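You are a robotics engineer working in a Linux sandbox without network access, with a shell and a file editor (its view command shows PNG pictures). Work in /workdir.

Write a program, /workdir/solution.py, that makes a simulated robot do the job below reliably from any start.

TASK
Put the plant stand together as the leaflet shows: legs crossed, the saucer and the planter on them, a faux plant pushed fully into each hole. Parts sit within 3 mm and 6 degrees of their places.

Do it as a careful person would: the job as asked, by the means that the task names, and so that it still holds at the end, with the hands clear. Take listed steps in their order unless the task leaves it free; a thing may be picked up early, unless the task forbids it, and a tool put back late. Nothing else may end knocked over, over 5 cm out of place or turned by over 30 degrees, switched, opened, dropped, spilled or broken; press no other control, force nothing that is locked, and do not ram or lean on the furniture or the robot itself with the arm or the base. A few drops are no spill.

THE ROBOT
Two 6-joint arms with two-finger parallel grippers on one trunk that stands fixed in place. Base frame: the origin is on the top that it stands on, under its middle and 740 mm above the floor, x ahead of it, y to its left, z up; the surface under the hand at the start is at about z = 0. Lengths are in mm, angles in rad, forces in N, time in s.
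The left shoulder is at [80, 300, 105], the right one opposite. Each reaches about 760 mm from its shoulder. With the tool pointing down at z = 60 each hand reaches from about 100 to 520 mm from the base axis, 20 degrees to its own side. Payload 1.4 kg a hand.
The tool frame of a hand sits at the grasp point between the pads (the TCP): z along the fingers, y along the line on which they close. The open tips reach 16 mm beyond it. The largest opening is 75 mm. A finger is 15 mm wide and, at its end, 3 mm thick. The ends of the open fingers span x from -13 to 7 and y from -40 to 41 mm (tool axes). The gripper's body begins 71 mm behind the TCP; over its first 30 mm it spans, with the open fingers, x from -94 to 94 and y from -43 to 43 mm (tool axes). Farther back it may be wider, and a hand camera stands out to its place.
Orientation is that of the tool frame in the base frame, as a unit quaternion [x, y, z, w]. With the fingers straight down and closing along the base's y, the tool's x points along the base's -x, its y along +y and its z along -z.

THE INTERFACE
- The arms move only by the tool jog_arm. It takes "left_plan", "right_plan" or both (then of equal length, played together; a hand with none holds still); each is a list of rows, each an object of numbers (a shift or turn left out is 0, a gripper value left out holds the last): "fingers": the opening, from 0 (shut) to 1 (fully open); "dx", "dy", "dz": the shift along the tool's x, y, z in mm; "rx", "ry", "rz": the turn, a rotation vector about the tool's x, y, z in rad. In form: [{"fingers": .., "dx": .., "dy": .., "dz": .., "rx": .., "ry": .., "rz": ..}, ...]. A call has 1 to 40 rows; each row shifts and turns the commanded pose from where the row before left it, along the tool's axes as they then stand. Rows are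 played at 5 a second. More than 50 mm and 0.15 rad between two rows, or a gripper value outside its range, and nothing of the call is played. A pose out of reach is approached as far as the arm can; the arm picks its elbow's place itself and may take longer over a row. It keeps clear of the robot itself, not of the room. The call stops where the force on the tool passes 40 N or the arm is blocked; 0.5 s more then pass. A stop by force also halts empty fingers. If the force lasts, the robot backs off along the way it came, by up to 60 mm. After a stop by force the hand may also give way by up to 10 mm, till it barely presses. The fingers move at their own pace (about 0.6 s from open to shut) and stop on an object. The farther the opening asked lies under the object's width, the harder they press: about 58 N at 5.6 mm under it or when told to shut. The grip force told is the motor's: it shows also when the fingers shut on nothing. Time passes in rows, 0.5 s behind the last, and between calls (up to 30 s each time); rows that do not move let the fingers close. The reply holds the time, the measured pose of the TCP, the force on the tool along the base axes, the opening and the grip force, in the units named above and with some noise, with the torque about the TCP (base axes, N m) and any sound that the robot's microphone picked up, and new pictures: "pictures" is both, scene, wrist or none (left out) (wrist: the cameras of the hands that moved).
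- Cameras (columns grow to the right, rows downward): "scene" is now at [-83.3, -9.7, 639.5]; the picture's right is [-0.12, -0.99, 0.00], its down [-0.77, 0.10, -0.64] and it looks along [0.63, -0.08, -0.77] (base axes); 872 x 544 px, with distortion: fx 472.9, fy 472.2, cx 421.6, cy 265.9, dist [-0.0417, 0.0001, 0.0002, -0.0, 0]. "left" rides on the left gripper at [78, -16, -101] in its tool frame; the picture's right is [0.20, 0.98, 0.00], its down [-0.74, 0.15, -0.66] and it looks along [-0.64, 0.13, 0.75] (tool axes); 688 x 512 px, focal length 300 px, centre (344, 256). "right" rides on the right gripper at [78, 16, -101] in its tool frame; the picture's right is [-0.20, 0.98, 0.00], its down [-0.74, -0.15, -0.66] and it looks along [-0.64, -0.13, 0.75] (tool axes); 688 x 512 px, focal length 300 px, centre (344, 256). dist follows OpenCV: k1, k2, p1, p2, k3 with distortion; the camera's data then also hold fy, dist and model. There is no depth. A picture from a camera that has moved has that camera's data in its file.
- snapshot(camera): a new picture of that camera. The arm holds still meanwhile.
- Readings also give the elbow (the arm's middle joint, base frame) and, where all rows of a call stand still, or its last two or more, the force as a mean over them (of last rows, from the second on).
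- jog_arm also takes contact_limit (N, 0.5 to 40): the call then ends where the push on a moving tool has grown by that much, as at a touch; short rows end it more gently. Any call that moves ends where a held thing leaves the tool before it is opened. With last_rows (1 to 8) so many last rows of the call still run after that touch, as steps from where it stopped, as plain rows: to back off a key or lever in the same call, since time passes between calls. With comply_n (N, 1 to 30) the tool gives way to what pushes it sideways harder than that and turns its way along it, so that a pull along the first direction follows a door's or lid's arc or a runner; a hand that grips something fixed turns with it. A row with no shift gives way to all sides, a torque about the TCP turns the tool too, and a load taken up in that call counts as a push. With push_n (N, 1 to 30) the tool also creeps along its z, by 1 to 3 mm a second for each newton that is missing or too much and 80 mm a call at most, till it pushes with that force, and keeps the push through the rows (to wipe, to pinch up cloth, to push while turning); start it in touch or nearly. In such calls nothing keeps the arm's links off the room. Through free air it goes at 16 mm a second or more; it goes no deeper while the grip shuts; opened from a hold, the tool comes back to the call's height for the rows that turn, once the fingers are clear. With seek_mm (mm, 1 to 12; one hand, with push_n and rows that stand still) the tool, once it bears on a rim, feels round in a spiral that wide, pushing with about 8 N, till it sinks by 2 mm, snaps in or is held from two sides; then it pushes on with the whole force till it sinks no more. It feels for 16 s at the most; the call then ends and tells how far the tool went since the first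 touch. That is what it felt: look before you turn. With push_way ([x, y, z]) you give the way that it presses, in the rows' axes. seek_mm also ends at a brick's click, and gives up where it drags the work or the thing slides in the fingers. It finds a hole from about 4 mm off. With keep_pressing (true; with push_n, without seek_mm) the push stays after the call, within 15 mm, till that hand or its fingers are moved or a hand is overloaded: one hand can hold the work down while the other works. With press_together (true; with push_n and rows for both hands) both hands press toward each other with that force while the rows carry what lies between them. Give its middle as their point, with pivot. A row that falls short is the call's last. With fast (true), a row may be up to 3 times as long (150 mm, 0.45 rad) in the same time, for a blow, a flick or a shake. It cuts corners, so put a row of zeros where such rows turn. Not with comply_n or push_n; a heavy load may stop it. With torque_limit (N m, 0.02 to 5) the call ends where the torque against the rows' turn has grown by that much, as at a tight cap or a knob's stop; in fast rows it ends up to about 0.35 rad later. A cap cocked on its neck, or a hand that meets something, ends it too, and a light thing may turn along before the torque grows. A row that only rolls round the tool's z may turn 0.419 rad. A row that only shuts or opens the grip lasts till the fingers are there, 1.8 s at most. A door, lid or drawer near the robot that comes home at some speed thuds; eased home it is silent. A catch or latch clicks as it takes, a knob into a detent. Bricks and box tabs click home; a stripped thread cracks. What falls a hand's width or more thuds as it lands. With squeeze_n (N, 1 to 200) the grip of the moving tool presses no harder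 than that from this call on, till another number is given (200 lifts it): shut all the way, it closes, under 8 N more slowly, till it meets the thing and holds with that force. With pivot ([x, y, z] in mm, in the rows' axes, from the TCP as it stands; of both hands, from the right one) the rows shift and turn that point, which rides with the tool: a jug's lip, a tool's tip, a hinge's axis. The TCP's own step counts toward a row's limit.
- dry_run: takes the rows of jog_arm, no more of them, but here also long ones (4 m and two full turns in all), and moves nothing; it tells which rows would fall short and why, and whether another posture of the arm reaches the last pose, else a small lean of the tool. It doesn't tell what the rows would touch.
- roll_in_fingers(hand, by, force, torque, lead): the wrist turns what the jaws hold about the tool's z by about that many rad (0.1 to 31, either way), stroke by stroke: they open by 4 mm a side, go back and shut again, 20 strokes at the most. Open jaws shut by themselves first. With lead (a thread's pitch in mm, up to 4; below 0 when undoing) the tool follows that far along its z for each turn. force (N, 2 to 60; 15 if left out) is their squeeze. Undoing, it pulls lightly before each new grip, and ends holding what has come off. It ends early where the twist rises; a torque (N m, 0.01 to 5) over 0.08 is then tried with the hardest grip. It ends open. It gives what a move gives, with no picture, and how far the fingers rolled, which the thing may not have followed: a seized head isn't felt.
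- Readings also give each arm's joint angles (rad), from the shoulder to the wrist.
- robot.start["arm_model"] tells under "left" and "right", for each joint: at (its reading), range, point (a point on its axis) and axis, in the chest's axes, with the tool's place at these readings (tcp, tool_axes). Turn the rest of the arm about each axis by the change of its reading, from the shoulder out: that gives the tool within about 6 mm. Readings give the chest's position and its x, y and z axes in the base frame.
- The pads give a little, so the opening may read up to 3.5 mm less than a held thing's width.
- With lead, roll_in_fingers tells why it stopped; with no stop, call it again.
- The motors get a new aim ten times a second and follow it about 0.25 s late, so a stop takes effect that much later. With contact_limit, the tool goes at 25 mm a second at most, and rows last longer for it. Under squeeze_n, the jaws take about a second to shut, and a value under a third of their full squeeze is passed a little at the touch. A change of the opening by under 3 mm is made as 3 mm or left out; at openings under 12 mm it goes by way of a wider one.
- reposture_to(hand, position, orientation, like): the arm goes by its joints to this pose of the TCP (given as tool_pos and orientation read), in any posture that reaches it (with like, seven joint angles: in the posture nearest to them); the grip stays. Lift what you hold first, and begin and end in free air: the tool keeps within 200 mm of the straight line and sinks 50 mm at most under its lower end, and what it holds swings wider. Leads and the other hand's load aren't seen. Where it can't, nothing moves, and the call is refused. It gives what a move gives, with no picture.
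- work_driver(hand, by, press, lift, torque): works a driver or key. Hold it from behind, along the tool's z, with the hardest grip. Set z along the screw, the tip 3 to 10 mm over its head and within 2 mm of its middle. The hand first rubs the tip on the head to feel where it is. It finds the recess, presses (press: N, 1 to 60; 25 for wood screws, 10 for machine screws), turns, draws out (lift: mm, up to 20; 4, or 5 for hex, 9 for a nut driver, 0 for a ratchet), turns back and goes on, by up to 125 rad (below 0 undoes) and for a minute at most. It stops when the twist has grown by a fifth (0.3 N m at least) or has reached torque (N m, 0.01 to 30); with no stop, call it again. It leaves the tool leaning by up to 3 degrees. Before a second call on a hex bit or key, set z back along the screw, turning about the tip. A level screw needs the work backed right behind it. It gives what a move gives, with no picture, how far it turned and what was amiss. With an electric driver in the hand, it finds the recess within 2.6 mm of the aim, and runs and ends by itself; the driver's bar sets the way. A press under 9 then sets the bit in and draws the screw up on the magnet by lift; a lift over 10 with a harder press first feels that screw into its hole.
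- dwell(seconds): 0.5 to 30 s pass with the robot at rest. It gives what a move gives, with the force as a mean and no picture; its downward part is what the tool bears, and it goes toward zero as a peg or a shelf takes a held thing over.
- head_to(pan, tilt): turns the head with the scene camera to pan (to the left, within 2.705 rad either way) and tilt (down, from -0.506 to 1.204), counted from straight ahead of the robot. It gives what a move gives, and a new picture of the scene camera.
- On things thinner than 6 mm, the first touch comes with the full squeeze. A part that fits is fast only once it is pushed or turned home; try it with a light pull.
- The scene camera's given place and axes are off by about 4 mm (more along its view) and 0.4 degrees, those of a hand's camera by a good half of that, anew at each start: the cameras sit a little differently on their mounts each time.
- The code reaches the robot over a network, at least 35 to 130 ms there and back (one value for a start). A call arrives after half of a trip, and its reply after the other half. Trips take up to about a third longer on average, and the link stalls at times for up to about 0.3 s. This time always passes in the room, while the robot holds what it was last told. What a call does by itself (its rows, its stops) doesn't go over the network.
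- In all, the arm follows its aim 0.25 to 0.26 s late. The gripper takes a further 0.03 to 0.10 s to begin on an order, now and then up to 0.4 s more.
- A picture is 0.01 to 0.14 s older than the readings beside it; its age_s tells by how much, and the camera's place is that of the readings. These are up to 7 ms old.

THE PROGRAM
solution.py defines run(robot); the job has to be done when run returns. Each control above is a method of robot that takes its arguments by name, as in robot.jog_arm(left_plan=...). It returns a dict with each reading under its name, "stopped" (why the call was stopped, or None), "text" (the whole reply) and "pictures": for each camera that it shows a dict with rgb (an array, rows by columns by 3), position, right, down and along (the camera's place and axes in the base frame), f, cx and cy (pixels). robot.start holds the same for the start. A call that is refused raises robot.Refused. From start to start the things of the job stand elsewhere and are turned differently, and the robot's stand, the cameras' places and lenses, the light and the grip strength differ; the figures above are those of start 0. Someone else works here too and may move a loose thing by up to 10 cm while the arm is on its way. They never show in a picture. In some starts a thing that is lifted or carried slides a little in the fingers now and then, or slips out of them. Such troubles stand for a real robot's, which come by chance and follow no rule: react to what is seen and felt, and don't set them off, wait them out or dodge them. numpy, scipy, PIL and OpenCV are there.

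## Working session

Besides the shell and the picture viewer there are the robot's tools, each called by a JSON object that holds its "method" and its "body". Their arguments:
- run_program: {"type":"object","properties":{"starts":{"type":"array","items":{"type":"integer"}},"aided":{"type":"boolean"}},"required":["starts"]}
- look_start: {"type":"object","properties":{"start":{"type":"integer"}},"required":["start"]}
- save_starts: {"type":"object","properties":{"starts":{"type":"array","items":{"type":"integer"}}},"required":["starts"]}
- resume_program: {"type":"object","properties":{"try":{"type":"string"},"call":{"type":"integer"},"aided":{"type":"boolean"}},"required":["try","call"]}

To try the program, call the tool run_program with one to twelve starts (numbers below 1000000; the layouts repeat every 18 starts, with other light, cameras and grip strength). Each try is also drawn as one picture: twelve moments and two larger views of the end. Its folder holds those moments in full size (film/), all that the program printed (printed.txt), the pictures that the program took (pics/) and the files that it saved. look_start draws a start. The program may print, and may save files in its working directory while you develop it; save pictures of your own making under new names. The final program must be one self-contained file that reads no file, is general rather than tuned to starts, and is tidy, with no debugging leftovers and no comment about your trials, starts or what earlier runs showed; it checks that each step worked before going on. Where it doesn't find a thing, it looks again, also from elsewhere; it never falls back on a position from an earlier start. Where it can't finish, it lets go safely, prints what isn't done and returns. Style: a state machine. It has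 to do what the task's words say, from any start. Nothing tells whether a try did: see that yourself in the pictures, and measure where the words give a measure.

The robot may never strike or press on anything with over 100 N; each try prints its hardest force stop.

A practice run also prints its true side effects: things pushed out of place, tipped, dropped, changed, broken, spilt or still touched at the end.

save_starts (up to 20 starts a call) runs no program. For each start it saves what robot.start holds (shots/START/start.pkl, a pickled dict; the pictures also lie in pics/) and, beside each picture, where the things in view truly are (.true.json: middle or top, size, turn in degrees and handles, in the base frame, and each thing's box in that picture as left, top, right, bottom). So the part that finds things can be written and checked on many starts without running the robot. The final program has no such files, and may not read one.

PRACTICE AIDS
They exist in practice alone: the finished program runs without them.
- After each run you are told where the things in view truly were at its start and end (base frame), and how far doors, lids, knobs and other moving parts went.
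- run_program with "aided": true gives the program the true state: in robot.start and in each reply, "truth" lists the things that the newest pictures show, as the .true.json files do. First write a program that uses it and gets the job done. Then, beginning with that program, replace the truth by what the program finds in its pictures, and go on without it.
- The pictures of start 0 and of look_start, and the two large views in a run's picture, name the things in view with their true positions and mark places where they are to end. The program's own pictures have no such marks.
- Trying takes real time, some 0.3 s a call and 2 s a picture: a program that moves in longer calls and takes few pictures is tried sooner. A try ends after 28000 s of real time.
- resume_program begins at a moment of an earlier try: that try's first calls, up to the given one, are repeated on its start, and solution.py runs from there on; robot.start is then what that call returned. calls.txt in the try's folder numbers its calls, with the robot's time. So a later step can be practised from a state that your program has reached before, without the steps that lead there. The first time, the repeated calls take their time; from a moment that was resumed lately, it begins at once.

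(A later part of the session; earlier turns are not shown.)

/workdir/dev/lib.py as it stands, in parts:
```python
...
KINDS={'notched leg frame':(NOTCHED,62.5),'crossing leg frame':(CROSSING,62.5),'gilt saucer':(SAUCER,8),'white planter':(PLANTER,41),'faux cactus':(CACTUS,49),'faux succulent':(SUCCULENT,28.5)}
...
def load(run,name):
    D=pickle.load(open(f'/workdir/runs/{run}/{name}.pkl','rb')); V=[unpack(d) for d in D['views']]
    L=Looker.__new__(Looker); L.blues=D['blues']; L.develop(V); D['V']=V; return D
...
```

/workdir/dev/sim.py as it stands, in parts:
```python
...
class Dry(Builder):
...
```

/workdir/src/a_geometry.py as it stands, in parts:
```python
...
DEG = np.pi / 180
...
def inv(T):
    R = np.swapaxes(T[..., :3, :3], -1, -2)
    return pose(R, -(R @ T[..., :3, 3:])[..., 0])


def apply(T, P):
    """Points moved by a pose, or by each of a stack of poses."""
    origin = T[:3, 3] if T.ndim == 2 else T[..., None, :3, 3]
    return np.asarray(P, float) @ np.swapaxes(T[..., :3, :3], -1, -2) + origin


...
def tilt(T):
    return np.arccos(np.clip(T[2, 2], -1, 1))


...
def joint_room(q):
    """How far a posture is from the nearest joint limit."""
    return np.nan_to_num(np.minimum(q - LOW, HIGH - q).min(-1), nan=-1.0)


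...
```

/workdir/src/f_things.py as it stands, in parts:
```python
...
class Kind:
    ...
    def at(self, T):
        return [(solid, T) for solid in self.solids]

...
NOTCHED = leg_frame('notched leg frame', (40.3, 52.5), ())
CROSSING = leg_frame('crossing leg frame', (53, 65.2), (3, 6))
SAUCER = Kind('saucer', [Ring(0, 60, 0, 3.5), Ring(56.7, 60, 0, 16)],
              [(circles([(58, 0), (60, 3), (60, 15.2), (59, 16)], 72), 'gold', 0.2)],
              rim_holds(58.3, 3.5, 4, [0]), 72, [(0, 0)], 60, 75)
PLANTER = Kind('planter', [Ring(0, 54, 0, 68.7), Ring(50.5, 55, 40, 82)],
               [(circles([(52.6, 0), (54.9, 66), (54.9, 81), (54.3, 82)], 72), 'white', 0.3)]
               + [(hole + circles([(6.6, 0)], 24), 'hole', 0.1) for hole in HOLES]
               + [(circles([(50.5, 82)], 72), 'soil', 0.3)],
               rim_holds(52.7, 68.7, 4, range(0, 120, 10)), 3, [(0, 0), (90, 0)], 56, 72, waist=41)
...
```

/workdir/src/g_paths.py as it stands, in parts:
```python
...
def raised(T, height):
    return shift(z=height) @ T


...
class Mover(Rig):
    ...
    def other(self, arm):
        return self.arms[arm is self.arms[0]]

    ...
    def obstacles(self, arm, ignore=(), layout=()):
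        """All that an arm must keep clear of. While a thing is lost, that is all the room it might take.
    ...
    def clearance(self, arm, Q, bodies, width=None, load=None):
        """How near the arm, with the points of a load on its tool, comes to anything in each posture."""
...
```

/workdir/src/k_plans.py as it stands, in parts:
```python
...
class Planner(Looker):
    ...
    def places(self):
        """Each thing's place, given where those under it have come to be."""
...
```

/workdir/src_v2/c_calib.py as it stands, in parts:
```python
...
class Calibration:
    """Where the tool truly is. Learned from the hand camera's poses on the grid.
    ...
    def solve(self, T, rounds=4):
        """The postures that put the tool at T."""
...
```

```bash
cd /workdir/dev; cat lib.py | head -30; cat > r1.py <<'E'
from sim import *
d=Dry(4)
for n in (45,46,47,50,51,54):
    r=pickle.load(open(f'/workdir/runs/026_start40/look{n:03d}.pkl','rb'))
    d.base=r['base']
    for a,T in zip(d.arms,r['tools']):
        a.model=Calibration(a.hand,r['base']); a.read=a.sent=a.model.solve(T); a.held=None
    for t,(name,T,done,h,_) in zip(d.things,r['things']):
        t.T,t.done=T,done
        if h: a=d.arms[h=='right']; a.held=t; t.T=inv(a.T)@T; a.width=42; held=t; t.hold=0
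    d.things[4].hole,d.things[5].hole=(2,1) if held is d.things[4] else (1,2)
    goal=d.places()[held]
    tools=goal@held.kind.turns@inv(held.T)
    print(n,'goal',goal[:3,3],'grasp in part',inv(held.T)[:3,3],'lean',np.arccos(-inv(held.T)[2,2])/DEG, 'base',r['base'][:3,3])
    bodies=d.obstacles(a,(d.other(a),))
    Q=a.model.solve(tools); Q2=a.model.solve(raised(tools,45))
    ok=joint_room(Q)>-0.1
    print(' k',np.flatnonzero(ok)); print(' jr',joint_room(Q[ok]).round(2)*100); print(' jr2',joint_room(Q2[ok]).round(2)*100)
    print(' room',d.clearance(a,Q[ok],bodies,54)); print(' own',d.clearance(a,Q[ok],held.kind.at(goal),54))
E
export OMP_NUM_THREADS=1 OPENBLAS_NUM_THREADS=1; python r1.py
```

```text
import glob,pickle,sys,time,json,os
for f in sorted(glob.glob('/workdir/src/[a-x]_*.py')): exec(compile(open(f).read(),f,'exec'))
np.set_printoptions(precision=2,suppress=True,linewidth=170)
def save(a,n='a'): cv2.imwrite(f'/workdir/pics/{n}.png',np.ascontiguousarray(a[...,::-1]) if a.ndim==3 else a)
def truth(n):
    D={}
    for f in sorted(glob.glob(f'/workdir/shots/{n}/pics/*.true.json')):
        for t in json.load(open(f))['things']: D[(t['name'],tuple(t['centre']))]=t
    return list(D.values())
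SOLIDS=[s for _,s in LIMBS]+[s for s,_ in hand_bodies('left',10)]
def unpack(d):
    v=View.__new__(View); v.__dict__.update(d); v.size=np.array(v.rgb.shape[1::-1]); v.robot=[(SOLIDS[i],T) for i,T in d['robot']]; return v
def crop(v,P,r,size=300,im=None):
    u,w=v.project(np.array([P],float))[0]; k=r*v.f[0]/apply(inv(v.T),P)[2]; s=size/2/k*(1 if v.camera=='scene' else -1)
    M=np.array([[s,0,size/2-s*u],[0,s,size/2-s*w]]); return cv2.warpAffine(v.rgb if im is None else im,M,(size,size),flags=cv2.INTER_CUBIC),M
def grid(ims,cols):
    ims=list(ims)+[0*ims[0]]*(-len(ims)%cols); return np.vstack([np.hstack(ims[i:i+cols]) for i in range(0,len(ims),cols)])
KINDS={'notched leg frame':(NOTCHED,62.5),'crossing leg frame':(CROSSING,62.5),'gilt saucer':(SAUCER,8),'white planter':(PLANTER,41),'faux cactus':(CACTUS,49),'faux succulent':(SUCCULENT,28.5)}
def from_truth(t,mat):
    kind,h=KINDS[t['name']]; c=np.array(t['centre'])-[mat[0],mat[1],6]
    T=shift(*c)@turn(2,(t['yaw']+(90 if kind is PLANTER else 0))*DEG)@turn(0,t['tilt']*DEG)@shift(z=-h)
    if not t['tilt'] and T[2,3]<3: T[2,3]=0 if T[2,3]>-3 else -6
    t=Thing(kind); t.T=T; return t
def survey(n,run='020'):
    D=pickle.load(open(f'/workdir/runs/{run}_start{n}/survey.pkl','rb')); T=D['truth']; T=T['things'] if isinstance(T,dict) else T
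    mat=[t for t in T if 'board' in t['name']][0]['centre']
    return [unpack(d) for d in D['views']],[from_truth(t,mat) for t in T if t['name'] in KINDS],D['base']
STARTS=[0,2,3,4,5,6,7,8,9,10,12,13]
def prepare(V):
    ref={}
45 goal [-13.06 -24.12 115.78] grasp in part [-1.1  -3.23 46.26] lean 26.37336510836908 base [-365.83 -101.85   -3.95]
 k [ 0  1  2  3 29 30 31 32 33 34 35]
 jr [35. 29. 21.  9.  1. 16. 26. 33. 37. 39. 38.]
 jr2 [  -3. -100. -100. -100. -100. -100. -100. -100.    3.    7.    6.]
 room [ 5.05  2.53  0.38 -0.51 -2.09 -2.08 -1.94 -1.13  1.22  3.7   6.27]
 own [5.34 5.33 5.37 5.29 5.37 5.29 5.38 5.23 5.33 5.29 5.27]
46 goal [-13.64 -23.77 116.02] grasp in part [-0.6  -1.41 44.73] lean 25.99985774246101 base [-365.83 -101.85   -3.95]
 k [ 0  1  2  3 29 30 31 32 33 34 35]
 jr [33. 28. 19.  7. -1. 14. 24. 31. 35. 37. 36.]
 jr2 [-100. -100. -100. -100. -100. -100. -100. -100. -100.    1.   -1.]
 room [ 5.53  3.49  1.01 -1.43 -2.22 -1.28 -2.08  0.02  1.82  4.4   6.  ]
 own [5.19 5.25 5.35 5.12 5.35 5.12 5.38 4.94 5.29 5.13 5.13]
47 goal [-14.04 -24.23 115.72] grasp in part [-0.49 -1.28 44.82] lean 25.628192241298077 base [-365.83 -101.85   -3.95]
 k [ 0  1  2  3 29 30 31 32 33 34 35]
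 jr [31. 26. 17.  5. -2. 13. 23. 29. 33. 35. 34.]
 jr2 [-100. -100. -100. -100. -100. -100. -100. -100. -100. -100. -100.]
 room [ 5.68  3.56  1.05 -1.39 -2.23 -1.29 -2.06  0.05  1.92  4.49  6.05]
 own [5.22 5.25 5.39 5.2  5.39 5.2  5.37 5.01 5.29 5.16 5.12]
50 goal [-13.37 -24.13 115.99] grasp in part [-0.28 -1.19 44.67] lean 25.832970830016016 base [-365.83 -101.85   -3.95]
 k [ 0  1  2  3 29 30 31 32 33 34 35]
 jr [32. 26. 17.  4.  1. 15. 24. 31. 35. 36. 35.]
 jr2 [-100. -100. -100. -100. -100. -100. -100. -100. -100.   -3. -100.]
 room [ 5.73  3.65  1.12 -1.32 -2.2  -1.39 -1.97  0.17  1.93  4.53  5.79]
 own [5.15 5.09 5.34 5.24 5.34 5.24 5.24 5.08 5.14 5.08 4.98]
51 goal [-13.52 -24.61 115.61] grasp in part [-0.11 -0.58 44.43] lean 25.07937614211022 base [-365.83 -101.85   -3.95]
 k [ 0  1  2  3 29 30 31 32 33 34 35]
 jr [29. 23. 14.  1. -1. 13. 22. 28. 32. 33. 32.]
 jr2 [-100. -100. -100. -100. -100. -100. -100. -100. -100. -100. -100.]
 room [ 5.62  3.8   1.26 -1.2  -2.16 -1.53 -1.72  0.47  2.28  4.62  5.62]
 own [5.06 4.99 5.16 5.13 5.16 5.13 5.05 5.06 4.96 4.87 4.81]
54 goal [-13.98 -24.2  116.2 ] grasp in part [-1.13 -2.61 46.14] lean 25.80672460462845 base [-365.83 -101.85   -3.95]
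 k [ 0  1  2  3 29 30 31 32 33 34 35]
 jr [31. 25. 16.  3.  2. 15. 25. 31. 35. 36. 35.]
 jr2 [-100. -100. -100. -100. -100. -100. -100. -100. -100.   -1. -100.]
 room [ 4.74  2.23 -0.09 -0.81 -2.24 -1.35 -2.   -0.25  2.17  4.39  7.18]
 own [5.5  5.49 5.51 5.46 5.51 5.46 5.56 5.41 5.56 5.45 5.55]
```

```bash
cd /workdir/dev; sed -i 's/for n in (45,46,47,50,51,54)/for n in (45,54)/; s/    print(. room.,/    print(Q[34],Q2[34],a.q); print(" room",/' r1.py; export OMP_NUM_THREADS=1 OPENBLAS_NUM_THREADS=1; python r1.py; cp -r ../src ../src_v3; grep -n "settle\|align\|release\|seat\|choose" ../runs/026_start42/log.txt | cut -c1-200 | sed -n 1,60p
```

```text
45 goal [-13.06 -24.12 115.78] grasp in part [-1.1  -3.23 46.26] lean 26.37336510836908 base [-365.83 -101.85   -3.95]
 k [ 0  1  2  3 29 30 31 32 33 34 35]
 jr [35. 29. 21.  9.  1. 16. 26. 33. 37. 39. 38.]
 jr2 [  -3. -100. -100. -100. -100. -100. -100. -100.    3.    7.    6.]
[ 0.91  0.56 -0.62 -0.42 -0.02 -0.04] [ 0.91  0.73 -1.1  -0.1  -0.02 -0.04] [ 0.9   0.72 -1.09 -0.12  0.06  0.12]
 room [ 5.05  2.53  0.38 -0.51 -2.09 -2.08 -1.94 -1.13  1.22  3.7   6.27]
 own [5.34 5.33 5.37 5.29 5.37 5.29 5.38 5.23 5.33 5.29 5.27]
54 goal [-13.98 -24.2  116.2 ] grasp in part [-1.13 -2.61 46.14] lean 25.80672460462845 base [-365.83 -101.85   -3.95]
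 k [ 0  1  2  3 29 30 31 32 33 34 35]
 jr [31. 25. 16.  3.  2. 15. 25. 31. 35. 36. 35.]
 jr2 [-100. -100. -100. -100. -100. -100. -100. -100. -100.   -1. -100.]
[ 0.91  0.58 -0.66 -0.39 -0.   -0.02] [ 0.91  0.79 -1.24 -0.03 -0.   -0.02] [ 0.91  0.82 -1.32 -0.05  0.01 -0.02]
 room [ 4.74  2.23 -0.09 -0.81 -2.24 -1.35 -2.   -0.25  2.17  4.39  7.18]
 own [5.5  5.49 5.51 5.46 5.51 5.46 5.56 5.41 5.56 5.45 5.55]
4:choose 116s call42
8:  settle [ 0.2 -0.1  0.3  1.2  1.2 -1.8] 1 [-0.1  0.6 -0.2 -0.5 -0.2 -3. ]
9:  settle [-0.2 -0.1  0.2  0.2  1.4  1.2] 3 [-0.4  0.3 -0.1 -0.3  0.7  0.1]
15:align 182s call63 cros l w15.2 [ 3.3 30.9  2.3]
17:  settle [ 0.2 -0.8  0.2  3.   0.   4.1] 3 [-0.1  0.1  0.1  0.4 -0.2  0.2]
20:seat 195s call72 cros l w15.2 [1.2 0.3 0.3]
23:release 201s call78 cros l w15.2 [0.3 0.1 0.3]
25:choose 211s call83 cros l w28.4 [0.4 0.  0.2]
29:  settle [ 0.1  1.2  0.3 -0.9  1.9 -1.1] 4 [-0.4  0.8  0.   0.1 -0.  -0.3]
30:  settle [-0.   0.2  0.   1.6  2.2 -0.2] 1 [ 0.   0.2 -0.3 -0.3  0.3 -0.4]
35:  settle [-0.2  0.   0.2  0.6 -0.1  0.6] 0 [-0.2  0.   0.2  0.6 -0.1  0.6]
37:choose 286s call110 cact l w41.2 [227.4 149.1  88.6]
41:  settle [-0.2 -0.7  0.4  0.2 -0.5  2.3] 0 [-0.2 -0.7  0.4  0.2 -0.5  2.3]
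42:  settle [ 0.  -1.5  0.4  3.3  0.5  1.1] 4 [ 0.  -0.9 -0.1  0.5  0.6  0.5]
48:align 331s call131 sauc l w5.9 [ 5.3 68.2 11.5]
50:  settle [-0.9 -0.7  0.1 -0.2 -2.5  6.7] 3 [ 0.3 -0.5 -1.   0.1 -0.4  0.5]
53:seat 346s call140 sauc l w5.9 [0.7 1.1 0.2]
55:release 346s call142 sauc l w5.9 [1.1 1.5 0.6]
57:choose 356s call147 sauc l w22.1 [0.7 1.2 0.1]
61:  settle [-0.2 -0.1 -0.1 -0.2 -0.9 -0.7] 0 [-0.2 -0.1 -0.1 -0.2 -0.9 -0.7]
62:  settle [-0.1  0.2 -0.4 -1.6 -2.  -1.1] 3 [ 0.3 -0.1 -0.1 -0.3 -0.4 -0.9]
68:align 404s call168 plan l w3.6 [15.4 67.4 11.1]
70:  settle [-0.5 -0.6 -1.   2.4 -6.3  2.4] 6 [ 0.2 -0.5  0.1 -0.2 -0.1 -0.7]
73:seat 422s call180 plan l w3.6 [0.8 0.9 0.4]
75:release 423s call182 plan l w3.6 [0.3 1.1 0.8]
77:choose 433s call187 plan l w21.8 [0.5 0.7 0.6]
81:  settle [ 0.7 -0.   0.2 -0.5  3.  -1.1] 4 [ 0.1 -0.3 -0.1 -0.2  0.5 -0.6]
82:  settle [ 0.2 -0.4 -0.1 -0.7 -0.4 -0.7] 1 [ 0.3 -0.6  0.4  0.6  0.1 -0.8]
88:align 485s call211 succ l w41.9 [ 2.8 31.8  2.8]
90:  settle [ 0.3  0.5 -1.  -2.1 -1.9 -0.6] 2 [ 0.6  0.2 -0.2 -0.6  0.  -0.6]
93:seat 496s call219 succ l w41.9 [1.3 0.4 0.6]
96:release 503s call225 succ l w41.9 [0.5 0.5 2.8]
98:choose 512s call230 succ l w53.8 [1.1 0.4 0.5]
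102:  settle [ 0.1 -0.3 -0.9  1.1 -1.  -0.4] 2 [ 0.2 -0.3 -0.4 -0.3  0.1 -0.4]
103:  settle [-0.  -0.3  0.1  0.   0.1  0.5] 0 [-0.  -0.3  0.1  0.   0.1  0.5]
109:align 564s call252 succ r w41.6 [ 3.2 22.2  0.3]
111:  settle [ 0.6 -0.4  0.  -0.8  1.2  8.7] 2 [-0.4  0.   0.  -0.1  0.2  0.8]
115:align 575s call260 succ r w41.6 [ 1.3 26.6  1.8]
117:  settle [ 0.5 -0.8 -0.6 -0.3 -0.7  4.7] 4 [-0.2 -0.2 -0.1  0.4  0.2 -2.4]
120:seat 588s call270 succ r w41.6 [0.7 0.3 0.1]
123:release 596s call276 succ r w41.6 [1.  0.1 1.1]
125:choose 605s call281 succ r w53.8 [0.3 0.8 0.6]
129:  settle [-0.5 -0.4  0.2 -2.4  1.9  3.3] 3 [-0.4  0.2  0.1 -0.1  0.3  0.3]
130:  settle [-0.3  0.3  0.1 -1.4  1.   0.5] 2 [-0.4  0.2 -0.1 -0.6  0.4  0. ]
132:seat 643s call298 plan l w4.0 [2.  0.1 0.5]
135:align 647s call301 plan l w4.0 [2.6 0.8 4. ]
137:  settle [ 0.8 -0.6  3.9  0.3 -1.8  4.3] 8 [ 1.1 -0.9 -0.2 -0.1 -0.1 -0.8]
140:seat 663s call314 plan l w4.0 [1.7 0.9 1.3]
143:align 667s call317 plan l w4.0 [1.6 3.2 1.3]
146:seat 671s call320 plan l w4.0 [1.4 1.  1.3]
149:align 674s call323 plan l w4.0 [1.9 2.8 1.4]
151:  settle [ 0.8 -1.2 -0.3 -0.5 -0.6  2.3] 8 [ 0.8 -0.6  0.3 -0.3 -0.9 -0.1]
153:  settle [ 0.8 -0.6  0.3 -0.9 -1.7 -0.1] 7 [ 1.  -1.  -0.5 -0.1 -0.2 -0.5]
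156:seat 699s call345 plan l w4.0 [2.4 1.  1.2]
158:release 700s call347 plan l w4.0 [1.8 1.1 1.4]
160:choose 710s call352 plan l w21.8 [1.5 0.6 0.5]
164:  settle [ 0.4 -0.8 -0.   0.3 -0.6  1.3] 0 [ 0.4 -0.8 -0.   0.3 -0.6  1.3]
165:  settle [ 0.5 -0.1  0.   1.1 -0.8  0. ] 1 [ 0.9  0.4  0.1 -0.7  0.  -0.3]
171:align 760s call372 cact l w28.1 [ 3.9 30.6  2.3]
173:  settle [-0.8  0.3 -0.  -0.2 -1.3  0.8] 2 [-0.4  0.2  0.1 -0.  -0.6 -0. ]
```

```bash
cd /workdir; ls runs/026_start42 | grep -v pkl; for s in 36 37 38 39 41 42 43 44 45; do echo $s; grep END runs/026_start$s/log.txt | sed 's/array//g'; done; grep -n "plan \[\|sauc \[" runs/026_start42/log.txt | cut -c1-250
```

```text
calls.txt
film
film.png
log.txt
pics
printed.txt
solution.py
36
END 872.1 [('notc', ([0.2, 1.4, 0.4])), ('cros', ([0.4, 0.1, 0.3])), ('sauc', ([1.7, 0.9, 0.5])), ('plan', ([1.7, 0.1, 1.2])), ('succ', ([1.4, 0.5, 0.5])), ('succ', ([1.3, 0.5, 0.8])), ('cact', ([0.2, 0.1, 1. ]))]
37
END 859.6 [('notc', ([0.4, 1.5, 1. ])), ('cros', ([1.1, 0.2, 0.8])), ('sauc', ([1.2, 1.2, 0.6])), ('plan', ([1.4, 0.5, 1.6])), ('succ', ([0.8, 0.8, 0.5])), ('succ', ([1.3, 0.9, 0.3])), ('cact', ([0.8, 0.7, 0.7]))]
38
END 784.9 [('notc', ([0.3, 0.6, 0.4])), ('cros', ([0.8, 0.3, 0.5])), ('sauc', ([1. , 0.9, 0.3])), ('plan', ([1.7, 0.3, 0.9])), ('succ', ([1.2, 0.7, 1.1])), ('succ', ([1.3, 0.1, 0.6])), ('cact', ([0.8, 0.6, 0.9]))]
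39
END 890.1 [('notc', ([0.4, 0.1, 0.3])), ('cros', ([1.1, 0.1, 0.2])), ('sauc', ([1.1, 1.2, 0.3])), ('plan', ([0.7, 0.2, 0.7])), ('succ', ([0.5, 0.6, 0.1])), ('succ', ([0.5, 0.4, 1.6])), ('cact', ([0.3, 0.3, 0.6]))]
41
END 916.2 [('notc', ([0.9, 0. , 0.3])), ('cros', ([0.2, 0.2, 0.2])), ('sauc', ([1.6, 0.6, 0.5])), ('plan', ([0.4, 0.1, 1.2])), ('succ', ([0.5, 1.3, 4.3])), ('succ', ([0.7, 0.7, 4.6])), ('cact', ([0.4, 0.5, 0.3]))]
42
END 800.7 [('notc', ([1.5, 1. , 0.6])), ('cros', ([0.9, 0.6, 0.9])), ('sauc', ([1.8, 1.3, 0.2])), ('plan', ([1.2, 0.7, 0.7])), ('succ', ([1.5, 1.2, 2.9])), ('succ', ([1.4, 0.5, 3.5])), ('cact', ([0.5, 0.4, 1.3]))]
43
END 1063.2 [('notc', ([1. , 0.4, 0.8])), ('cros', ([1. , 0.3, 0.4])), ('sauc', ([0.9, 0.9, 0.8])), ('plan', ([1.1, 0.2, 0.3])), ('succ', ([0.6, 0.4, 0.6])), ('succ', ([1. , 0.1, 1. ])), ('cact', ([1. , 0.5, 0.6]))]
44
END 814.7 [('notc', ([0.7, 0.6, 0.4])), ('cros', ([0.7, 0.3, 0.4])), ('sauc', ([1.4, 1.1, 0.4])), ('plan', ([1.3, 0.1, 3.3])), ('succ', ([1.1, 1.3, 0.5])), ('succ', ([0.5, 0. , 0.7])), ('cact', ([0.4, 0.2, 0.6]))]
45
END 693.3 [('notc', ([1.2, 0.2, 0.2])), ('cros', ([0.7, 0.3, 0.4])), ('sauc', ([0.9, 0.7, 0.2])), ('plan', ([1.6, 0. , 1.9])), ('succ', ([0.3, 0.8, 0.6])), ('succ', ([0.7, 0.9, 0.7])), ('cact', ([0.2, 0.6, 0.8]))]
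3:  located notc [ 0.2  0.3 62.5] t0 | cros [  60.2 -199.8   62.7] t0 | sauc [-78.6 218.1   7.9] t0 | plan [ 89.2 113.2  40.8] t1 | succ [-223.  -309.3   22.3] t1 | succ [-202.8 -183.1   22.5] t1 | cact [ -10.5 -118.6   14.4] t90
39:  look12 call114 ls 77 0 82 52 81 57 78 sauc [-78.4 218.1   8. ] t0.1 err[0.6 0.1 0. ] yaw-0 t0
40:  look13 call117 ls 69 0 81 57 79 57 77 sauc [-78.5 218.3   7.8] t0.4 err[ 0.5  0.3 -0.2] yaw-0 t0
45:  look14 call126 ls 71 0 79 57 79 57 79 sauc [-79.8 219.7  33. ] t1.2 err[ 1.2 -0.3 -1. ] yaw-0 t2
47:  look15 call130 lrs 90 85 82 72 83 55 72 sauc [  2.4   2.9 150.4] t1.0 err[ 0.4 -0.1  0.4] yaw-0 t2 | cros [ 0.3  1.2 62.9] t0.1 err[ 0.3  0.2 -0.1] yaw-0 t0
49:  look16 call133 lrs 88 86 86 76 85 54 44 sauc [ -3.3   4.6 141.8] t11.6 err[-0.3  0.6 -0.2] yaw-0 t11 | cros [-0.2  1.3 62.8] t0.0 err[-0.2  0.3 -0.2] yaw-0 t0
51:  look17 call138 lrs 89 84 86 76 86 53 38 sauc [ -3.5   2.6 147.7] t12.3 err[0.5 0.6 0.7] yaw-0 t12 | cros [-0.1  1.4 63. ] t0.0 err[-0.1  0.4 -0. ] yaw-0 t0
54:  look18 call142 lrs 91 87 86 75 83 54 71 sauc [-0.7  1.7 75.1] t0.6 err[0.3 0.7 0.1] yaw0 t1 | cros [-0.1  1.1 62.7] t0.1 err[-0.1  0.1 -0.3] yaw0 t0
56:  look19 call147 lrs 91 88 89 69 85 51 73 sauc [-0.5  2.  74.8] t0.1 err[ 0.5 -0.   0.8] yaw0 t0 | cros [-0.3  1.6 62.8] t0.1 err[-0.3  0.6 -0.2] yaw0 t0
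59:  look20 call152 ls 70 0 41 75 78 52 83 plan [ 88.7 113.1  41.1] t0.5 err[-0.3  0.1  0.1] yaw0 t0
60:  look21 call155 ls 71 0 41 77 79 52 81 plan [ 88.9 113.   40.8] t0.5 err[-0.1  0.  -0.2] yaw0 t0
65:  look22 call163 ls 76 0 47 77 79 47 78 plan [ 81.1 112.6  59.4] t0.8 err[ 0.1  0.6 -0.6] yaw-0 t1
67:  look23 call167 lrs 88 64 78 73 76 60 69 plan [ -0.6   7.2 177. ] t1.3 err[ 0.4  1.2 -0. ] yaw-0 t2 | sauc [-1.6  1.9 74.1] t0.2 err[-0.6 -0.1  0.1] yaw0 t0
69:  look24 call170 lrs 88 66 74 68 80 60 66 plan [-13.4  10.8 177.7] t11.2 err[-0.4  0.8 -0.3] yaw-0 t11 | sauc [-1.8  2.  74.3] t0.3 err[-0.8 -0.   0.3] yaw0 t0
71:  look25 call178 lrs 88 66 79 71 80 57 68 plan [-11.    5.4 181.1] t11.6 err[0.  0.4 0.1] yaw0 t11 | sauc [-1.3  2.  74.1] t0.5 err[-0.3 -0.   0.1] yaw0 t0
74:  look26 call182 lrs 91 68 72 80 81 57 62 plan [ -0.9   1.9 111.6] t0.6 err[ 0.1  0.9 -0.4] yaw0 t1 | sauc [-0.9  2.5 74.7] t0.2 err[0.1 1.5 0.7] yaw0 t0
76:  look27 call187 lrs 88 66 67 75 80 57 67 plan [ -0.8   1.9 111.2] t0.2 err[0.2 0.9 0.2] yaw1 t0 | sauc [-0.5  2.8 74.9] t0.1 err[0.5 1.8 0.9] yaw0 t0
87:  look31 call210 lrs 82 86 67 80 80 83 81 succ [-15.   28.8 193. ] t0.2 err[0.  0.8 1. ] yaw-0 t1 | plan [ -0.8   1.8 110.8] t0.4 err[ 0.2  0.8 -0.2] yaw1 t0
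89:  look32 call213 lrs 81 88 66 83 86 84 79 succ [-16.1  28.5 176.5] t3.4 err[-0.1  0.5  0.5] yaw-0 t2 | plan [ -1.2   1.2 110.7] t0.5 err[-0.2  0.2 -0.3] yaw1 t0
91:  look33 call217 lrs 80 88 67 83 86 85 78 succ [-17.2  26.9 176.4] t3.5 err[-0.2  0.9  0.4] yaw-0 t2 | plan [ -1.3   1.2 110.7] t0.4 err[-0.3  0.2 -0.3] yaw1 t0
95:  look34 call225 lrs 82 86 79 79 72 88 76 succ [-13.8  25.9 144. ] t2.8 err[ 0.2  0.9 -1. ] yaw-0 t1 | plan [ -0.4   1.4 110.3] t0.3 err[ 0.6  0.4 -0.7] yaw0 t0
97:  look35 call230 lrs 85 86 72 82 80 85 79 succ [-14.4  26.2 144.2] t0.3 err[-0.4  1.2 -0.8] yaw-0 t0 | plan [ -0.9   1.2 110.6] t0.4 err[ 0.1  0.2 -0.4] yaw0 t0
108:  look39 call251 rls 88 81 52 83 81 79 81 succ [-15.8 -24.6 193.1] t1.1 err[0.2 0.4 0.1] yaw0 t1 | plan [ -0.7   1.4 110.5] t0.5 err[ 0.3  0.4 -0.5] yaw0 t0
110:  look40 call254 rls 89 83 43 82 82 78 73 succ [-15.5 -25.2 166.9] t1.2 err[-0.5  0.8 -0.1] yaw-0 t1 | plan [ -0.8   1.  110.2] t0.4 err[ 0.2  0.  -0.8] yaw0 t0
112:  look41 call258 rls 88 84 50 85 83 76 72 succ [-16.6 -24.4 174.9] t2.5 err[-0.6  0.6 -0.1] yaw-0 t2 | plan [ -0.9   1.  110.3] t0.4 err[ 0.1  0.  -0.7] yaw0 t0
116:  look42 call262 rls 85 82 49 83 81 80 74 succ [-15.2 -23.7 171. ] t1.1 err[ 0.8  0.3 -0. ] yaw-0 t2 | plan [ -0.2   0.7 110.3] t0.4 err[ 0.8 -0.3 -0.7] yaw0 t0
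118:  look43 call268 rls 86 85 56 86 78 83 73 succ [-16.7 -24.9 178.5] t2.4 err[-0.7  0.1  0.5] yaw-0 t2 | plan [ -0.8   1.1 110.3] t0.5 err[ 0.2  0.1 -0.7] yaw0 t0
122:  look44 call276 rls 89 82 75 72 72 77 70 succ [-13.5 -21.7 144.2] t1.5 err[ 0.5  1.3 -0.8] yaw-0 t0 | plan [ -0.    1.3 110.2] t0.4 err[-0.   0.3 -0.8] yaw0 t0
124:  look45 call281 rls 90 82 52 73 79 80 69 succ [-14.7 -22.  143.8] t0.2 err[-0.7  1.  -1.2] yaw-0 t0 | plan [ -0.4   1.9 110.4] t0.4 err[-0.4  0.9 -0.6] yaw0 t0
127:  look46 call287 ls 69 68 48 77 66 60 66 plan [  0.2   2.4 111.3] t0.4 err[0.2 1.4 0.3] yaw0 t0
128:  look47 call290 ls 77 79 46 80 71 67 68 plan [  0.5   2.4 110.8] t0.5 err[ 0.5  1.4 -0.2] yaw0 t0
133:  look48 call300 lrs 89 84 61 71 79 76 76 plan [ -0.7   4.7 111.1] t1.1 err[ 0.3  0.7 -0.9] yaw1 t1 | sauc [-1.3  2.9 75. ] t0.4 err[0.7 0.9 1. ] yaw0 t0
136:  look49 call303 lrs 89 81 62 74 79 83 78 plan [ -0.8   4.8 111.2] t1.1 err[ 0.2  0.8 -0.8] yaw1 t1 | sauc [-1.4  3.1 74.9] t0.3 err[0.6 0.1 0.9] yaw0 t0
138:  look50 call313 lrs 87 82 73 75 79 84 74 plan [ -0.    3.6 116.1] t1.3 err[ 1.   0.6 -0.9] yaw1 t1 | sauc [-1.3  3.3 74.9] t0.3 err[0.7 0.3 0.9] yaw0 t0
141:  look51 call316 lrs 89 81 70 77 82 83 75 plan [  0.6   3.5 111.6] t1.3 err[ 0.6  0.5 -0.4] yaw1 t1 | sauc [-0.9  3.3 74.9] t0.3 err[1.1 1.3 0.9] yaw0 t0
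144:  look52 call319 lrs 88 83 70 78 81 82 75 plan [  0.4   4.  113.6] t1.2 err[ 0.4  1.  -0.4] yaw1 t1 | sauc [-1.1  3.5 74.8] t0.3 err[0.9 1.5 0.8] yaw0 t0
147:  look53 call322 lrs 89 83 72 76 82 83 75 plan [  0.6   3.6 111.5] t1.3 err[ 0.6  0.6 -0.5] yaw1 t1 | sauc [-0.9  3.3 74.9] t0.3 err[0.1 1.3 0.9] yaw0 t0
150:  look54 call325 lrs 88 83 72 76 80 81 74 plan [  0.8   4.  113.1] t1.2 err[ 0.8  1.  -0.9] yaw1 t1 | sauc [-0.7  3.4 74.8] t0.3 err[0.3 1.4 0.8] yaw0 t0
152:  look55 call335 lrs 89 83 65 77 78 83 75 plan [  0.3   4.6 115.6] t1.1 err[ 0.3  0.6 -0.4] yaw0 t1 | sauc [-1.2  3.  74.8] t0.3 err[-0.2  1.   0.8] yaw0 t0
154:  look56 call344 lrs 87 83 72 76 81 81 74 plan [  0.2   3.6 116. ] t1.2 err[0.2 0.6 0. ] yaw1 t1 | sauc [-1.2  2.7 75. ] t0.3 err[-0.2  0.7  1. ] yaw0 t0
157:  look57 call347 lrs 87 82 69 77 78 82 76 plan [  0.5   3.9 111.6] t1.3 err[ 0.5  0.9 -0.4] yaw1 t1 | sauc [-1.   3.1 75. ] t0.2 err[0.  1.1 1. ] yaw0 t0
159:  look58 call352 lrs 86 79 70 70 81 79 76 plan [  0.5   4.3 111.1] t0.4 err[0.5 1.3 0.1] yaw1 t0 | sauc [-0.8  3.7 74.9] t0.2 err[0.2 1.7 0.9] yaw0 t0
170:  look62 call371 lr?s 80 83 40 78 71 80 79 cact [ 28.8   7.4 211.9] t5.3 err[0.8 0.4 0.9] yaw-0 t5 | plan [  0.2   3.3 111.1] t0.2 err[0.2 0.3 0.1] yaw0 t0
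172:  look63 call374 lr?s 81 86 29 77 66 76 80 cact [ 24.    4.2 196.2] t2.7 err[0.  1.2 1.2] yaw-0 t3 | plan [  0.3   3.9 111.1] t0.3 err[0.3 0.9 0.1] yaw0 t0
174:  look64 call378 lr?s 78 86 30 77 66 79 82 cact [ 23.9   3.8 197.5] t2.5 err[0.9 1.8 0.5] yaw-0 t2 | plan [  0.4   4.1 111.1] t0.3 err[0.4 1.1 0.1] yaw0 t0
178:  look65 call386 lr?s 80 88 31 78 67 79 74 cact [ 28.1   2.4 165.6] t1.5 err[0.1 0.4 0.6] yaw-0 t0 | plan [  0.    3.7 110.9] t0.3 err[ 1.   0.7 -0.1] yaw0 t0
180:  look66 call391 lr?s 86 84 21 78 73 82 79 cact [ 28.3   2.9 165.4] t0.9 err[0.3 0.9 0.4] yaw-0 t0 | plan [  0.3   3.7 111.2] t0.4 err[1.3 0.7 0.2] yaw-0 t0
```

```bash
cd /workdir/dev; cat > r2.py <<'E'
from lib import *
run=sys.argv[1]
for f in sorted(glob.glob(f'/workdir/runs/{run}/look*.pkl'))[int(sys.argv[2]):int(sys.argv[3])]:
    r=pickle.load(open(f,'rb')); K=[NOTCHED,CROSSING,SAUCER,PLANTER]
    tr={t['name']:np.array(t['centre'])-r['mat'] for t in r['truth']} if r['mat'] is not None else {}
    print(f[-7:-4],''.join(v['camera'][0] for v in r['views']).ljust(3),' '.join(f"{apply(T,k.joint)[:2].round(1)}{apply(T,k.middle)[:2].round(1) if k is PLANTER else ''} t{tilt(T)/DEG:.1f}" for k,(n,T,*_) in zip(K,r['things']) if T is not None),'|',*[tr[n][:2] for n in list(KINDS)[:4] if n in tr])
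E
export OMP_NUM_THREADS=1 OPENBLAS_NUM_THREADS=1; python r2.py 026_start42 26 70
```

```text
026 lrs [-1.   0.6] t0.2 [-0.7  1.3] t0.1 [-1.2  2. ] t0.5 [-1.1  2.1][-0.8  2.1] t0.5 | [0. 1.] [0. 1.] [-1.  1.] [-1.  1.]
027 lrs [-0.3  1.3] t0.3 [-0.4  1.6] t0.1 [-0.9  2.5] t0.2 [-0.9  1.9][-0.9  1.9] t0.0 | [0. 1.] [0. 1.] [-1.  1.] [-1.  1.]
028 ls  [0.  1.6] t0.4 [-0.2  1.7] t0.4 [-0.6  2.8] t0.1 [-0.7  1.8][-0.8  1.9] t0.2 | [0. 1.] [0. 1.] [-1.  1.] [-1.  1.]
029 ls  [0.  1.6] t0.4 [-0.2  1.7] t0.4 [-0.6  2.8] t0.1 [-0.7  1.8][-0.8  1.9] t0.2 | [0. 1.] [0. 1.] [-1.  1.] [-1.  1.]
030 ls  [0.  1.6] t0.4 [-0.2  1.7] t0.4 [-0.6  2.8] t0.1 [-0.7  1.8][-0.8  1.9] t0.2 | [0. 1.] [0. 1.] [-1.  1.] [-1.  1.]
031 lrs [0.  1.6] t0.4 [-0.2  1.7] t0.4 [-0.6  2.8] t0.1 [-0.7  1.8][-0.8  1.9] t0.2 | [0. 1.] [0. 1.] [-1.  1.] [-1.  1.]
032 lrs [-0.1  1.5] t0.1 [-0.2  2.1] t0.3 [-0.5  2.4] t0.2 [-0.6  1.6][-0.8  1.8] t0.4 | [0. 1.] [0. 1.] [-1.  1.] [-1.  1.]
033 lrs [-0.3  0.9] t0.1 [-0.5  1.9] t0.3 [-0.8  2.2] t0.2 [-0.9  1.1][-1.2  1.2] t0.5 | [0. 1.] [0. 1.] [-1.  1.] [-1.  1.]
034 lrs [-0.5  0.9] t0.1 [-0.6  1.8] t0.3 [-1.   2.1] t0.3 [-1.1  1. ][-1.3  1.2] t0.4 | [0. 1.] [0. 1.] [-1.  1.] [-1.  1.]
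035 lrs [0.1 1. ] t0.2 [-0.   1.7] t0.1 [-0.6  2.2] t0.3 [-0.2  1.5][-0.4  1.4] t0.3 | [0. 1.] [0. 1.] [-1.  1.] [-1.  1.]
036 rs  [-0.5  0.8] t0.1 [-0.7  1.7] t0.2 [-1.2  2. ] t0.3 [-0.6  1.1][-0.9  1.2] t0.4 | [0. 1.] [0. 1.] [-1.  1.] [-1.  1.]
037 rs  [-0.5  0.4] t0.2 [0.2 1.6] t0.1 [-1.   1.8] t0.3 [-0.5  1.5][-0.7  1.5] t0.3 | [0. 1.] [0. 1.] [-1.  1.] [-1.  1.]
038 rs  [-0.7  0.2] t0.3 [0.1 1.5] t0.1 [-1.1  1.7] t0.2 [-0.5  1.8][-0.7  1.8] t0.2 | [0. 1.] [0. 1.] [-1.  1.] [-1.  1.]
039 rls [-0.6  0.5] t0.1 [0.1 1.4] t0.2 [-1.   1.8] t0.2 [-0.5  1.8][-0.7  1.8] t0.2 | [0. 1.] [0. 1.] [-1.  1.] [-1.  1.]
040 rls [-0.9  0.7] t0.4 [-0.7  0.7] t0.4 [-2.6 -0.5] t0.3 [-0.3  1.5][-0.7  1.4] t0.5 | [0. 1.] [0. 1.] [-1.  1.] [-1.  1.]
041 rls [-1.2  0.3] t0.3 [-0.9  0.1] t0.6 [-2.6 -1. ] t0.4 [-0.6  1. ][-0.8  1. ] t0.4 | [0. 1.] [0. 1.] [-1.  1.] [-1.  1.]
042 rls [-1.3  0.2] t0.4 [-1.  -0.1] t0.7 [-2.6 -1.2] t0.4 [-0.5  1. ][-0.9  1. ] t0.4 | [0. 1.] [0. 1.] [-1.  1.] [-1.  1.]
043 rls [-0.8 -0.1] t0.4 [-0.4 -0.4] t0.7 [-2.1 -1.6] t0.5 [0.1 0.8][-0.2  0.7] t0.4 | [0. 1.] [0. 1.] [-1.  1.] [-1.  1.]
044 rls [-1.2  0.3] t0.4 [-1.  -0.2] t0.8 [-2.7 -1.2] t0.5 [-0.4  1.1][-0.8  1.1] t0.5 | [0. 1.] [0. 1.] [-1.  1.] [0. 1.]
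045 rls [-0.8  0.4] t0.2 [-0.7 -0.3] t0.7 [-1.3  1.1] t0.3 [0.2 1.3][-0.   1.3] t0.4 | [0. 1.] [0. 1.] [-1.  1.] [0. 1.]
046 ls  [-1.2  0.7] t0.4 [-1.2  0.2] t0.8 [-2.7 -0.6] t0.4 [-0.2  1.9][-0.4  1.9] t0.4 | [0. 1.] [0. 1.] [-1.  1.] [0. 1.]
047 ls  [-1.1  0.2] t0.4 [-0.   0.6] t0.4 [-0.4  1.4] t0.4 [0.3 2.1][0.2 2.4] t0.4 | [0. 1.] [0. 1.] [-1.  1.] [0. 1.]
048 lrs [-0.9  0.7] t0.5 [0.  0.8] t0.3 [-0.6  2.1] t0.4 [1.6 1.3][1.4 1.5] t0.4 | [-1.  1.] [0. 1.] [-2.  2.] [-1.  4.]
049 lrs [-0.2  1.4] t0.2 [0.2 1.2] t0.2 [-1.3  2.9] t0.4 [-0.7  3.9][-0.8  4.7] t1.1 | [-1.  1.] [0. 1.] [-2.  3.] [-1.  4.]
050 lrs [-0.2  1.8] t0.1 [0.2 1.3] t0.2 [-1.4  3.2] t0.3 [-0.3  2.4][-0.2  3.4] t1.4 | [-1.  1.] [0. 1.] [-2.  3.] [-1.  3.]
051 lrs [-0.2  1.9] t0.1 [0.1 1.4] t0.1 [-1.3  3.3] t0.3 [0.1 2.7][0.6 3.5] t1.2 | [0. 1.] [0. 1.] [-2.  2.] [0. 3.]
052 lrs [0.1 2.1] t0.1 [0.4 1.5] t0.1 [-0.9  3.4] t0.3 [0.  3.1][0.3 4. ] t1.3 | [-1.  1.] [0. 1.] [-2.  2.] [0. 3.]
053 lrs [-0.1  2.2] t0.1 [0.2 1.7] t0.1 [-1.1  3.5] t0.3 [0.2 2.9][0.7 3.6] t1.2 | [0. 1.] [0. 1.] [-1.  2.] [0. 3.]
054 lrs [-0.1  2.1] t0.1 [0.3 1.5] t0.1 [-1.   3.3] t0.3 [0.5 3.1][0.8 4. ] t1.3 | [0. 1.] [0. 1.] [-1.  2.] [0. 3.]
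055 lrs [0.1 2.2] t0.2 [0.5 1.6] t0.1 [-0.8  3.4] t0.3 [0.5 3.7][0.3 4.5] t1.1 | [0. 1.] [0. 1.] [-1.  2.] [0. 4.]
056 lrs [-0.4  1.8] t0.2 [-0.  1.] t0.2 [-1.2  3.1] t0.3 [-0.   2.7][0.1 3.6] t1.3 | [0. 1.] [0. 1.] [-1.  2.] [0. 3.]
057 lrs [-0.4  1.6] t0.1 [0. 1.] t0.2 [-1.2  2.8] t0.3 [0.  3.3][0.6 3.9] t1.1 | [0. 1.] [0. 1.] [-1.  2.] [0. 3.]
058 lrs [-0.3  2. ] t0.1 [0.2 1.4] t0.2 [-1.   3.1] t0.2 [0.5 3.9][0.5 3.9] t0.0 | [0. 1.] [0. 1.] [-1.  2.] [0. 3.]
059 ls  [-0.   2.5] t0.1 [0.2 2. ] t0.1 [-0.8  3.8] t0.2 [0.7 4.4][0.5 4.3] t0.4 | [0. 1.] [0. 1.] [-1.  2.] [0. 3.]
060 ls  [-0.2  1.3] t0.1 [0.2 2. ] t0.1 [-0.8  3.8] t0.2 [0.7 4.3][0.4 4.2] t0.4 | [0. 1.] [0. 1.] [-1.  2.] [0. 3.]
061 ls  [-0.3  1.3] t0.2 [0.2 2. ] t0.1 [-0.8  3.8] t0.2 [0.6 4.4][0.3 4.4] t0.5 | [0. 1.] [0. 1.] [-1.  2.] [0. 3.]
062 lrs [-0.4  1.2] t0.3 [0.2 2. ] t0.1 [-0.8  3.8] t0.2 [0.6 4.3][0.2 4.4] t0.5 | [0. 1.] [0. 1.] [-1.  2.] [0. 3.]
063 lrs [-0.1  1.2] t0.2 [-0.1  1.5] t0.1 [-0.8  3.3] t0.2 [0.3 3.5][0.2 3.3] t0.2 | [0. 1.] [0. 1.] [-1.  2.] [0. 3.]
064 lrs [-0.   1.4] t0.1 [-0.   2.1] t0.1 [-0.8  3.3] t0.2 [0.2 4.2][0.3 3.9] t0.3 | [0. 1.] [0. 1.] [-1.  2.] [0. 3.]
065 lrs [-0.   1.7] t0.1 [-0.   2.4] t0.2 [-0.8  3.3] t0.2 [0.3 4.4][0.4 4.1] t0.3 | [0. 1.] [0. 1.] [-1.  2.] [-1.  3.]
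066 lrs [0.1 1.5] t0.1 [0.1 2.1] t0.2 [-0.8  3.3] t0.2 [-0.   3.9][0.  3.7] t0.3 | [0. 1.] [0. 1.] [-1.  2.] [-1.  3.]
```

```bash
cd /workdir; sed -n 1,125p src/h_find.py
```

```text
# ---------------------------------------------------------------- finding parts

INLAYS = ('hole', 'soil')
CELL = 5.0
MATCH, FAINT = 0.48, 0.38
ROUNDS = ((20, 14, 10, 7), (8, 6, 4, 3), (4, 3, 2, 1))
SPACE = [np.arange(*limits, CELL) for limits in ((-420, 350), (-560, 540), (-5, 200))]


def ramp(x, low, high):
    return np.clip((x - low) / (high - low), 0, 1)


def likeness(colour, tints):
    """How much tints, which count from the board's own, look like a colour: 0 to 1."""
    red, blue, light = np.moveaxis(tints, -1, 0)
    lime = -red - blue
    return {'wood': lambda: ramp(red, 0.2, 0.29) * ramp(lime, 0.22, 0.12) * ramp(light, -0.1, -0.4),
            'gold': lambda: ramp(lime, 0.14, 0.28) * ramp(red, 0.02, 0.08),
            'white': lambda: (ramp(red, 0.03, 0.07) * ramp(blue, -0.22, -0.16) * ramp(light, -0.9, -0.65)
                              * (1 - 0.7 * ramp(light, 0.0, 0.08))),
            'hole': lambda: ramp(light, -0.4, -0.9),
            'soil': lambda: ramp(blue, -0.15, -0.22) * ramp(lime, 0.2, 0.14),
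            'cactus': lambda: ramp(lime, 0.3, 0.45) * ramp(red, -0.1, -0.2),
            'succulent': lambda: ramp(lime, 0.1, 0.2) * ramp(red, 0.1, 0.04) * ramp(red, -0.28, -0.18) * ramp(blue, -0.44, -0.36),
            'stem': lambda: ramp(lime, 0.18, 0.32) * ramp(red, 0.25, 0.17) * ramp(red, -0.22, -0.14)}[colour]()


def read(image, uv):
    """An image's values between its pixels."""
    return cv2.remap(image, uv.reshape(len(uv), -1, 2).astype(np.float32), None, cv2.INTER_LINEAR,
                     borderMode=cv2.BORDER_REPLICATE).reshape(uv.shape[:-1] + image.shape[2:])


def outline(kind, T, view, bodies):
    """The visible outline of a part: points, their pixels, outward normals and shape numbers."""
    found, polygons = [], []
    for k, (corners, colour, _) in enumerate(kind.shapes):
        P = apply(T, corners)
        if apply(inv(view.T), P)[:, 2].min() < 15:
            continue
        uv = view.project(P)
        order = cv2.convexHull(uv.astype(np.float32), returnPoints=False).ravel()
        following = np.roll(order, -1)
        sides = uv[following] - uv[order]
        normals, lengths = unit(sides)[:, ::-1] * [1, -1], np.cumsum(norm(sides))
        along = np.arange(1, lengths[-1], np.clip(lengths[-1] / 40, 2, 6 + lengths[-1] / 400))
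        i = np.searchsorted(lengths, along)
        share = ((lengths[i] - along) / norm(sides)[i])[:, None]
        found.append(np.c_[share * P[order[i]] + (1 - share) * P[following[i]], normals[i], 0 * along + k])
        if colour not in INLAYS:
            polygons.append((k, normals, (normals * uv[order]).sum(1)))
    found = np.concatenate(found + [np.zeros((0, 6))])
    P, normals, shapes = found[:, :3], found[:, 3:5], found[:, 5].astype(int)
    uv, inlaid = view.project(P), np.array([colour in INLAYS for _, colour, _ in kind.shapes])[shapes]
    keep = view.inside(uv, 5)
    for k, sides, limits in polygons:
        keep &= inlaid | (shapes == k) | ((uv + 2.5 * normals) @ sides.T > limits).any(1)
    keep[inlaid] &= ~hidden(kind.at(T), view.T[:3, 3], P[inlaid] + T[:3, 2] * 0.1)
    keep[keep] = ~hidden(bodies, view.T[:3, 3], P[keep])
    return P[keep], uv[keep], normals[keep], shapes[keep]


def colour_edges(view, colour, uv, normals, reach):
    """How far along each normal a colour ends, and how clearly."""
    steps = np.arange(-reach - 3, reach + 3.1, 0.5)
    line = uv[:, None] + steps[:, None] * normals[:, None]
    tangents = normals[:, None, ::-1] * [1, -1]
    rgb = sum(read(view.smooth, line + s * tangents) / 3 for s in (-1, 0, 1))
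    like = likeness(colour, read(view.tints, line))
    slope = norm(rgb[:, 2:] - rgb[:, :-2])
    middle = slope[:, 5:-5]
    inner, outer = (like[:, :-12] + like[:, 2:-10]) / 2, (like[:, 12:] + like[:, 10:-2]) / 2
    clear = inner * (1 - 0.8 * outer) * middle / (middle + 6) * (middle >= slope[:, 4:-6]) * (middle >= slope[:, 6:-4])
    k = np.argmax(clear * middle**0.25 * (1 - 0.6 * (steps[6:-6] / (reach + 0.5))**2), 1)
    rows = np.arange(len(k))
    a, b, c = (slope[rows, k + i] for i in (4, 5, 6))
    return steps[k + 6] + np.clip(0.25 * (a - c) / np.minimum(a - 2 * b + c, -1e-9), -0.5, 0.5), clear[rows, k]


class Guess:
    """A part's pose T, and how far it may be off as a nudge in the axes of a pivot."""

    def __init__(self, kind, T, pivot, doubt):
        self.kind, self.pivot, self.doubt = kind, pivot, doubt
        self.local, self.x = inv(pivot) @ T, np.zeros(6)
        self.match, self.visible, self.covariance = 0.0, 0, np.diag(doubt**2)

    @property
    def T(self):
        return self.pivot @ nudge(np.eye(4), self.x) @ self.local

    def blur(self, point):
        """How far off a point of the part may still be, on the level."""
        J = (self.pivot[:3, :3] @ np.c_[np.cross(np.eye(3), apply(self.local, point)).T, np.eye(3)])[:2]
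        return np.sqrt(np.trace(J @ self.covariance @ J.T))


def fit_parts(views, guesses, others=(), reaches=(8, 5, 3, 2, 1, 0.7)):
    """Fit the guesses' outlines to the views, whose poses may give a little too.

    reaches: how far to search in each round, in mm. Each guess learns the share of its visible
    outline that matches, and how well it is known. Returns the views' nudges.
    """
    doubts = np.concatenate([item.doubt for item in (*guesses, *views)])
    x = np.r_[np.concatenate([guess.x for guess in guesses]), np.zeros(6 * len(views))]
    starts = [view.T for view in views]
    for reach in reaches:
        rows, errors, scales, weights, owners = [np.zeros((0, len(x)))], [[]], [[]], [[]], [[]]
        for (i, guess), (j, view) in product(enumerate(guesses), enumerate(views, len(guesses))):
            rest = [body for other in guesses if other is not guess for body in other.kind.at(other.T)]
            P, uv, normals, shapes = outline(guess.kind, guess.T, view, [*view.robot, *others, *rest])
            for k in np.unique(shapes):
                (_, colour, roughness), own = guess.kind.shapes[k], shapes == k
                slope = np.stack([((view.project(P[own] + 0.1 * axis) - uv[own]) * normals[own]).sum(1) * 10
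                                  for axis in np.eye(3)], 1)
                size = np.median(norm(slope))
                offset, clear = colour_edges(view, colour, uv[own], normals[own],
                                             np.ceil(np.clip((reach + 1.5 * roughness) * size, 2, 40)))
                J, R = np.zeros((own.sum(), len(x))), guess.pivot[:3, :3]
                J[:, 6 * i:6 * i + 6] = np.c_[np.cross(P[own] - apply(guess.pivot, guess.x[3:]), slope) @ R, slope @ R]
                J[:, 6 * j:6 * j + 6] = -np.c_[np.cross(P[own] - view.T[:3, 3], slope), slope]
                rows.append(J)
                errors.append(offset)
                scales.append(0 * offset + np.hypot(0.5, size * np.hypot(roughness, reach / 4)))
```

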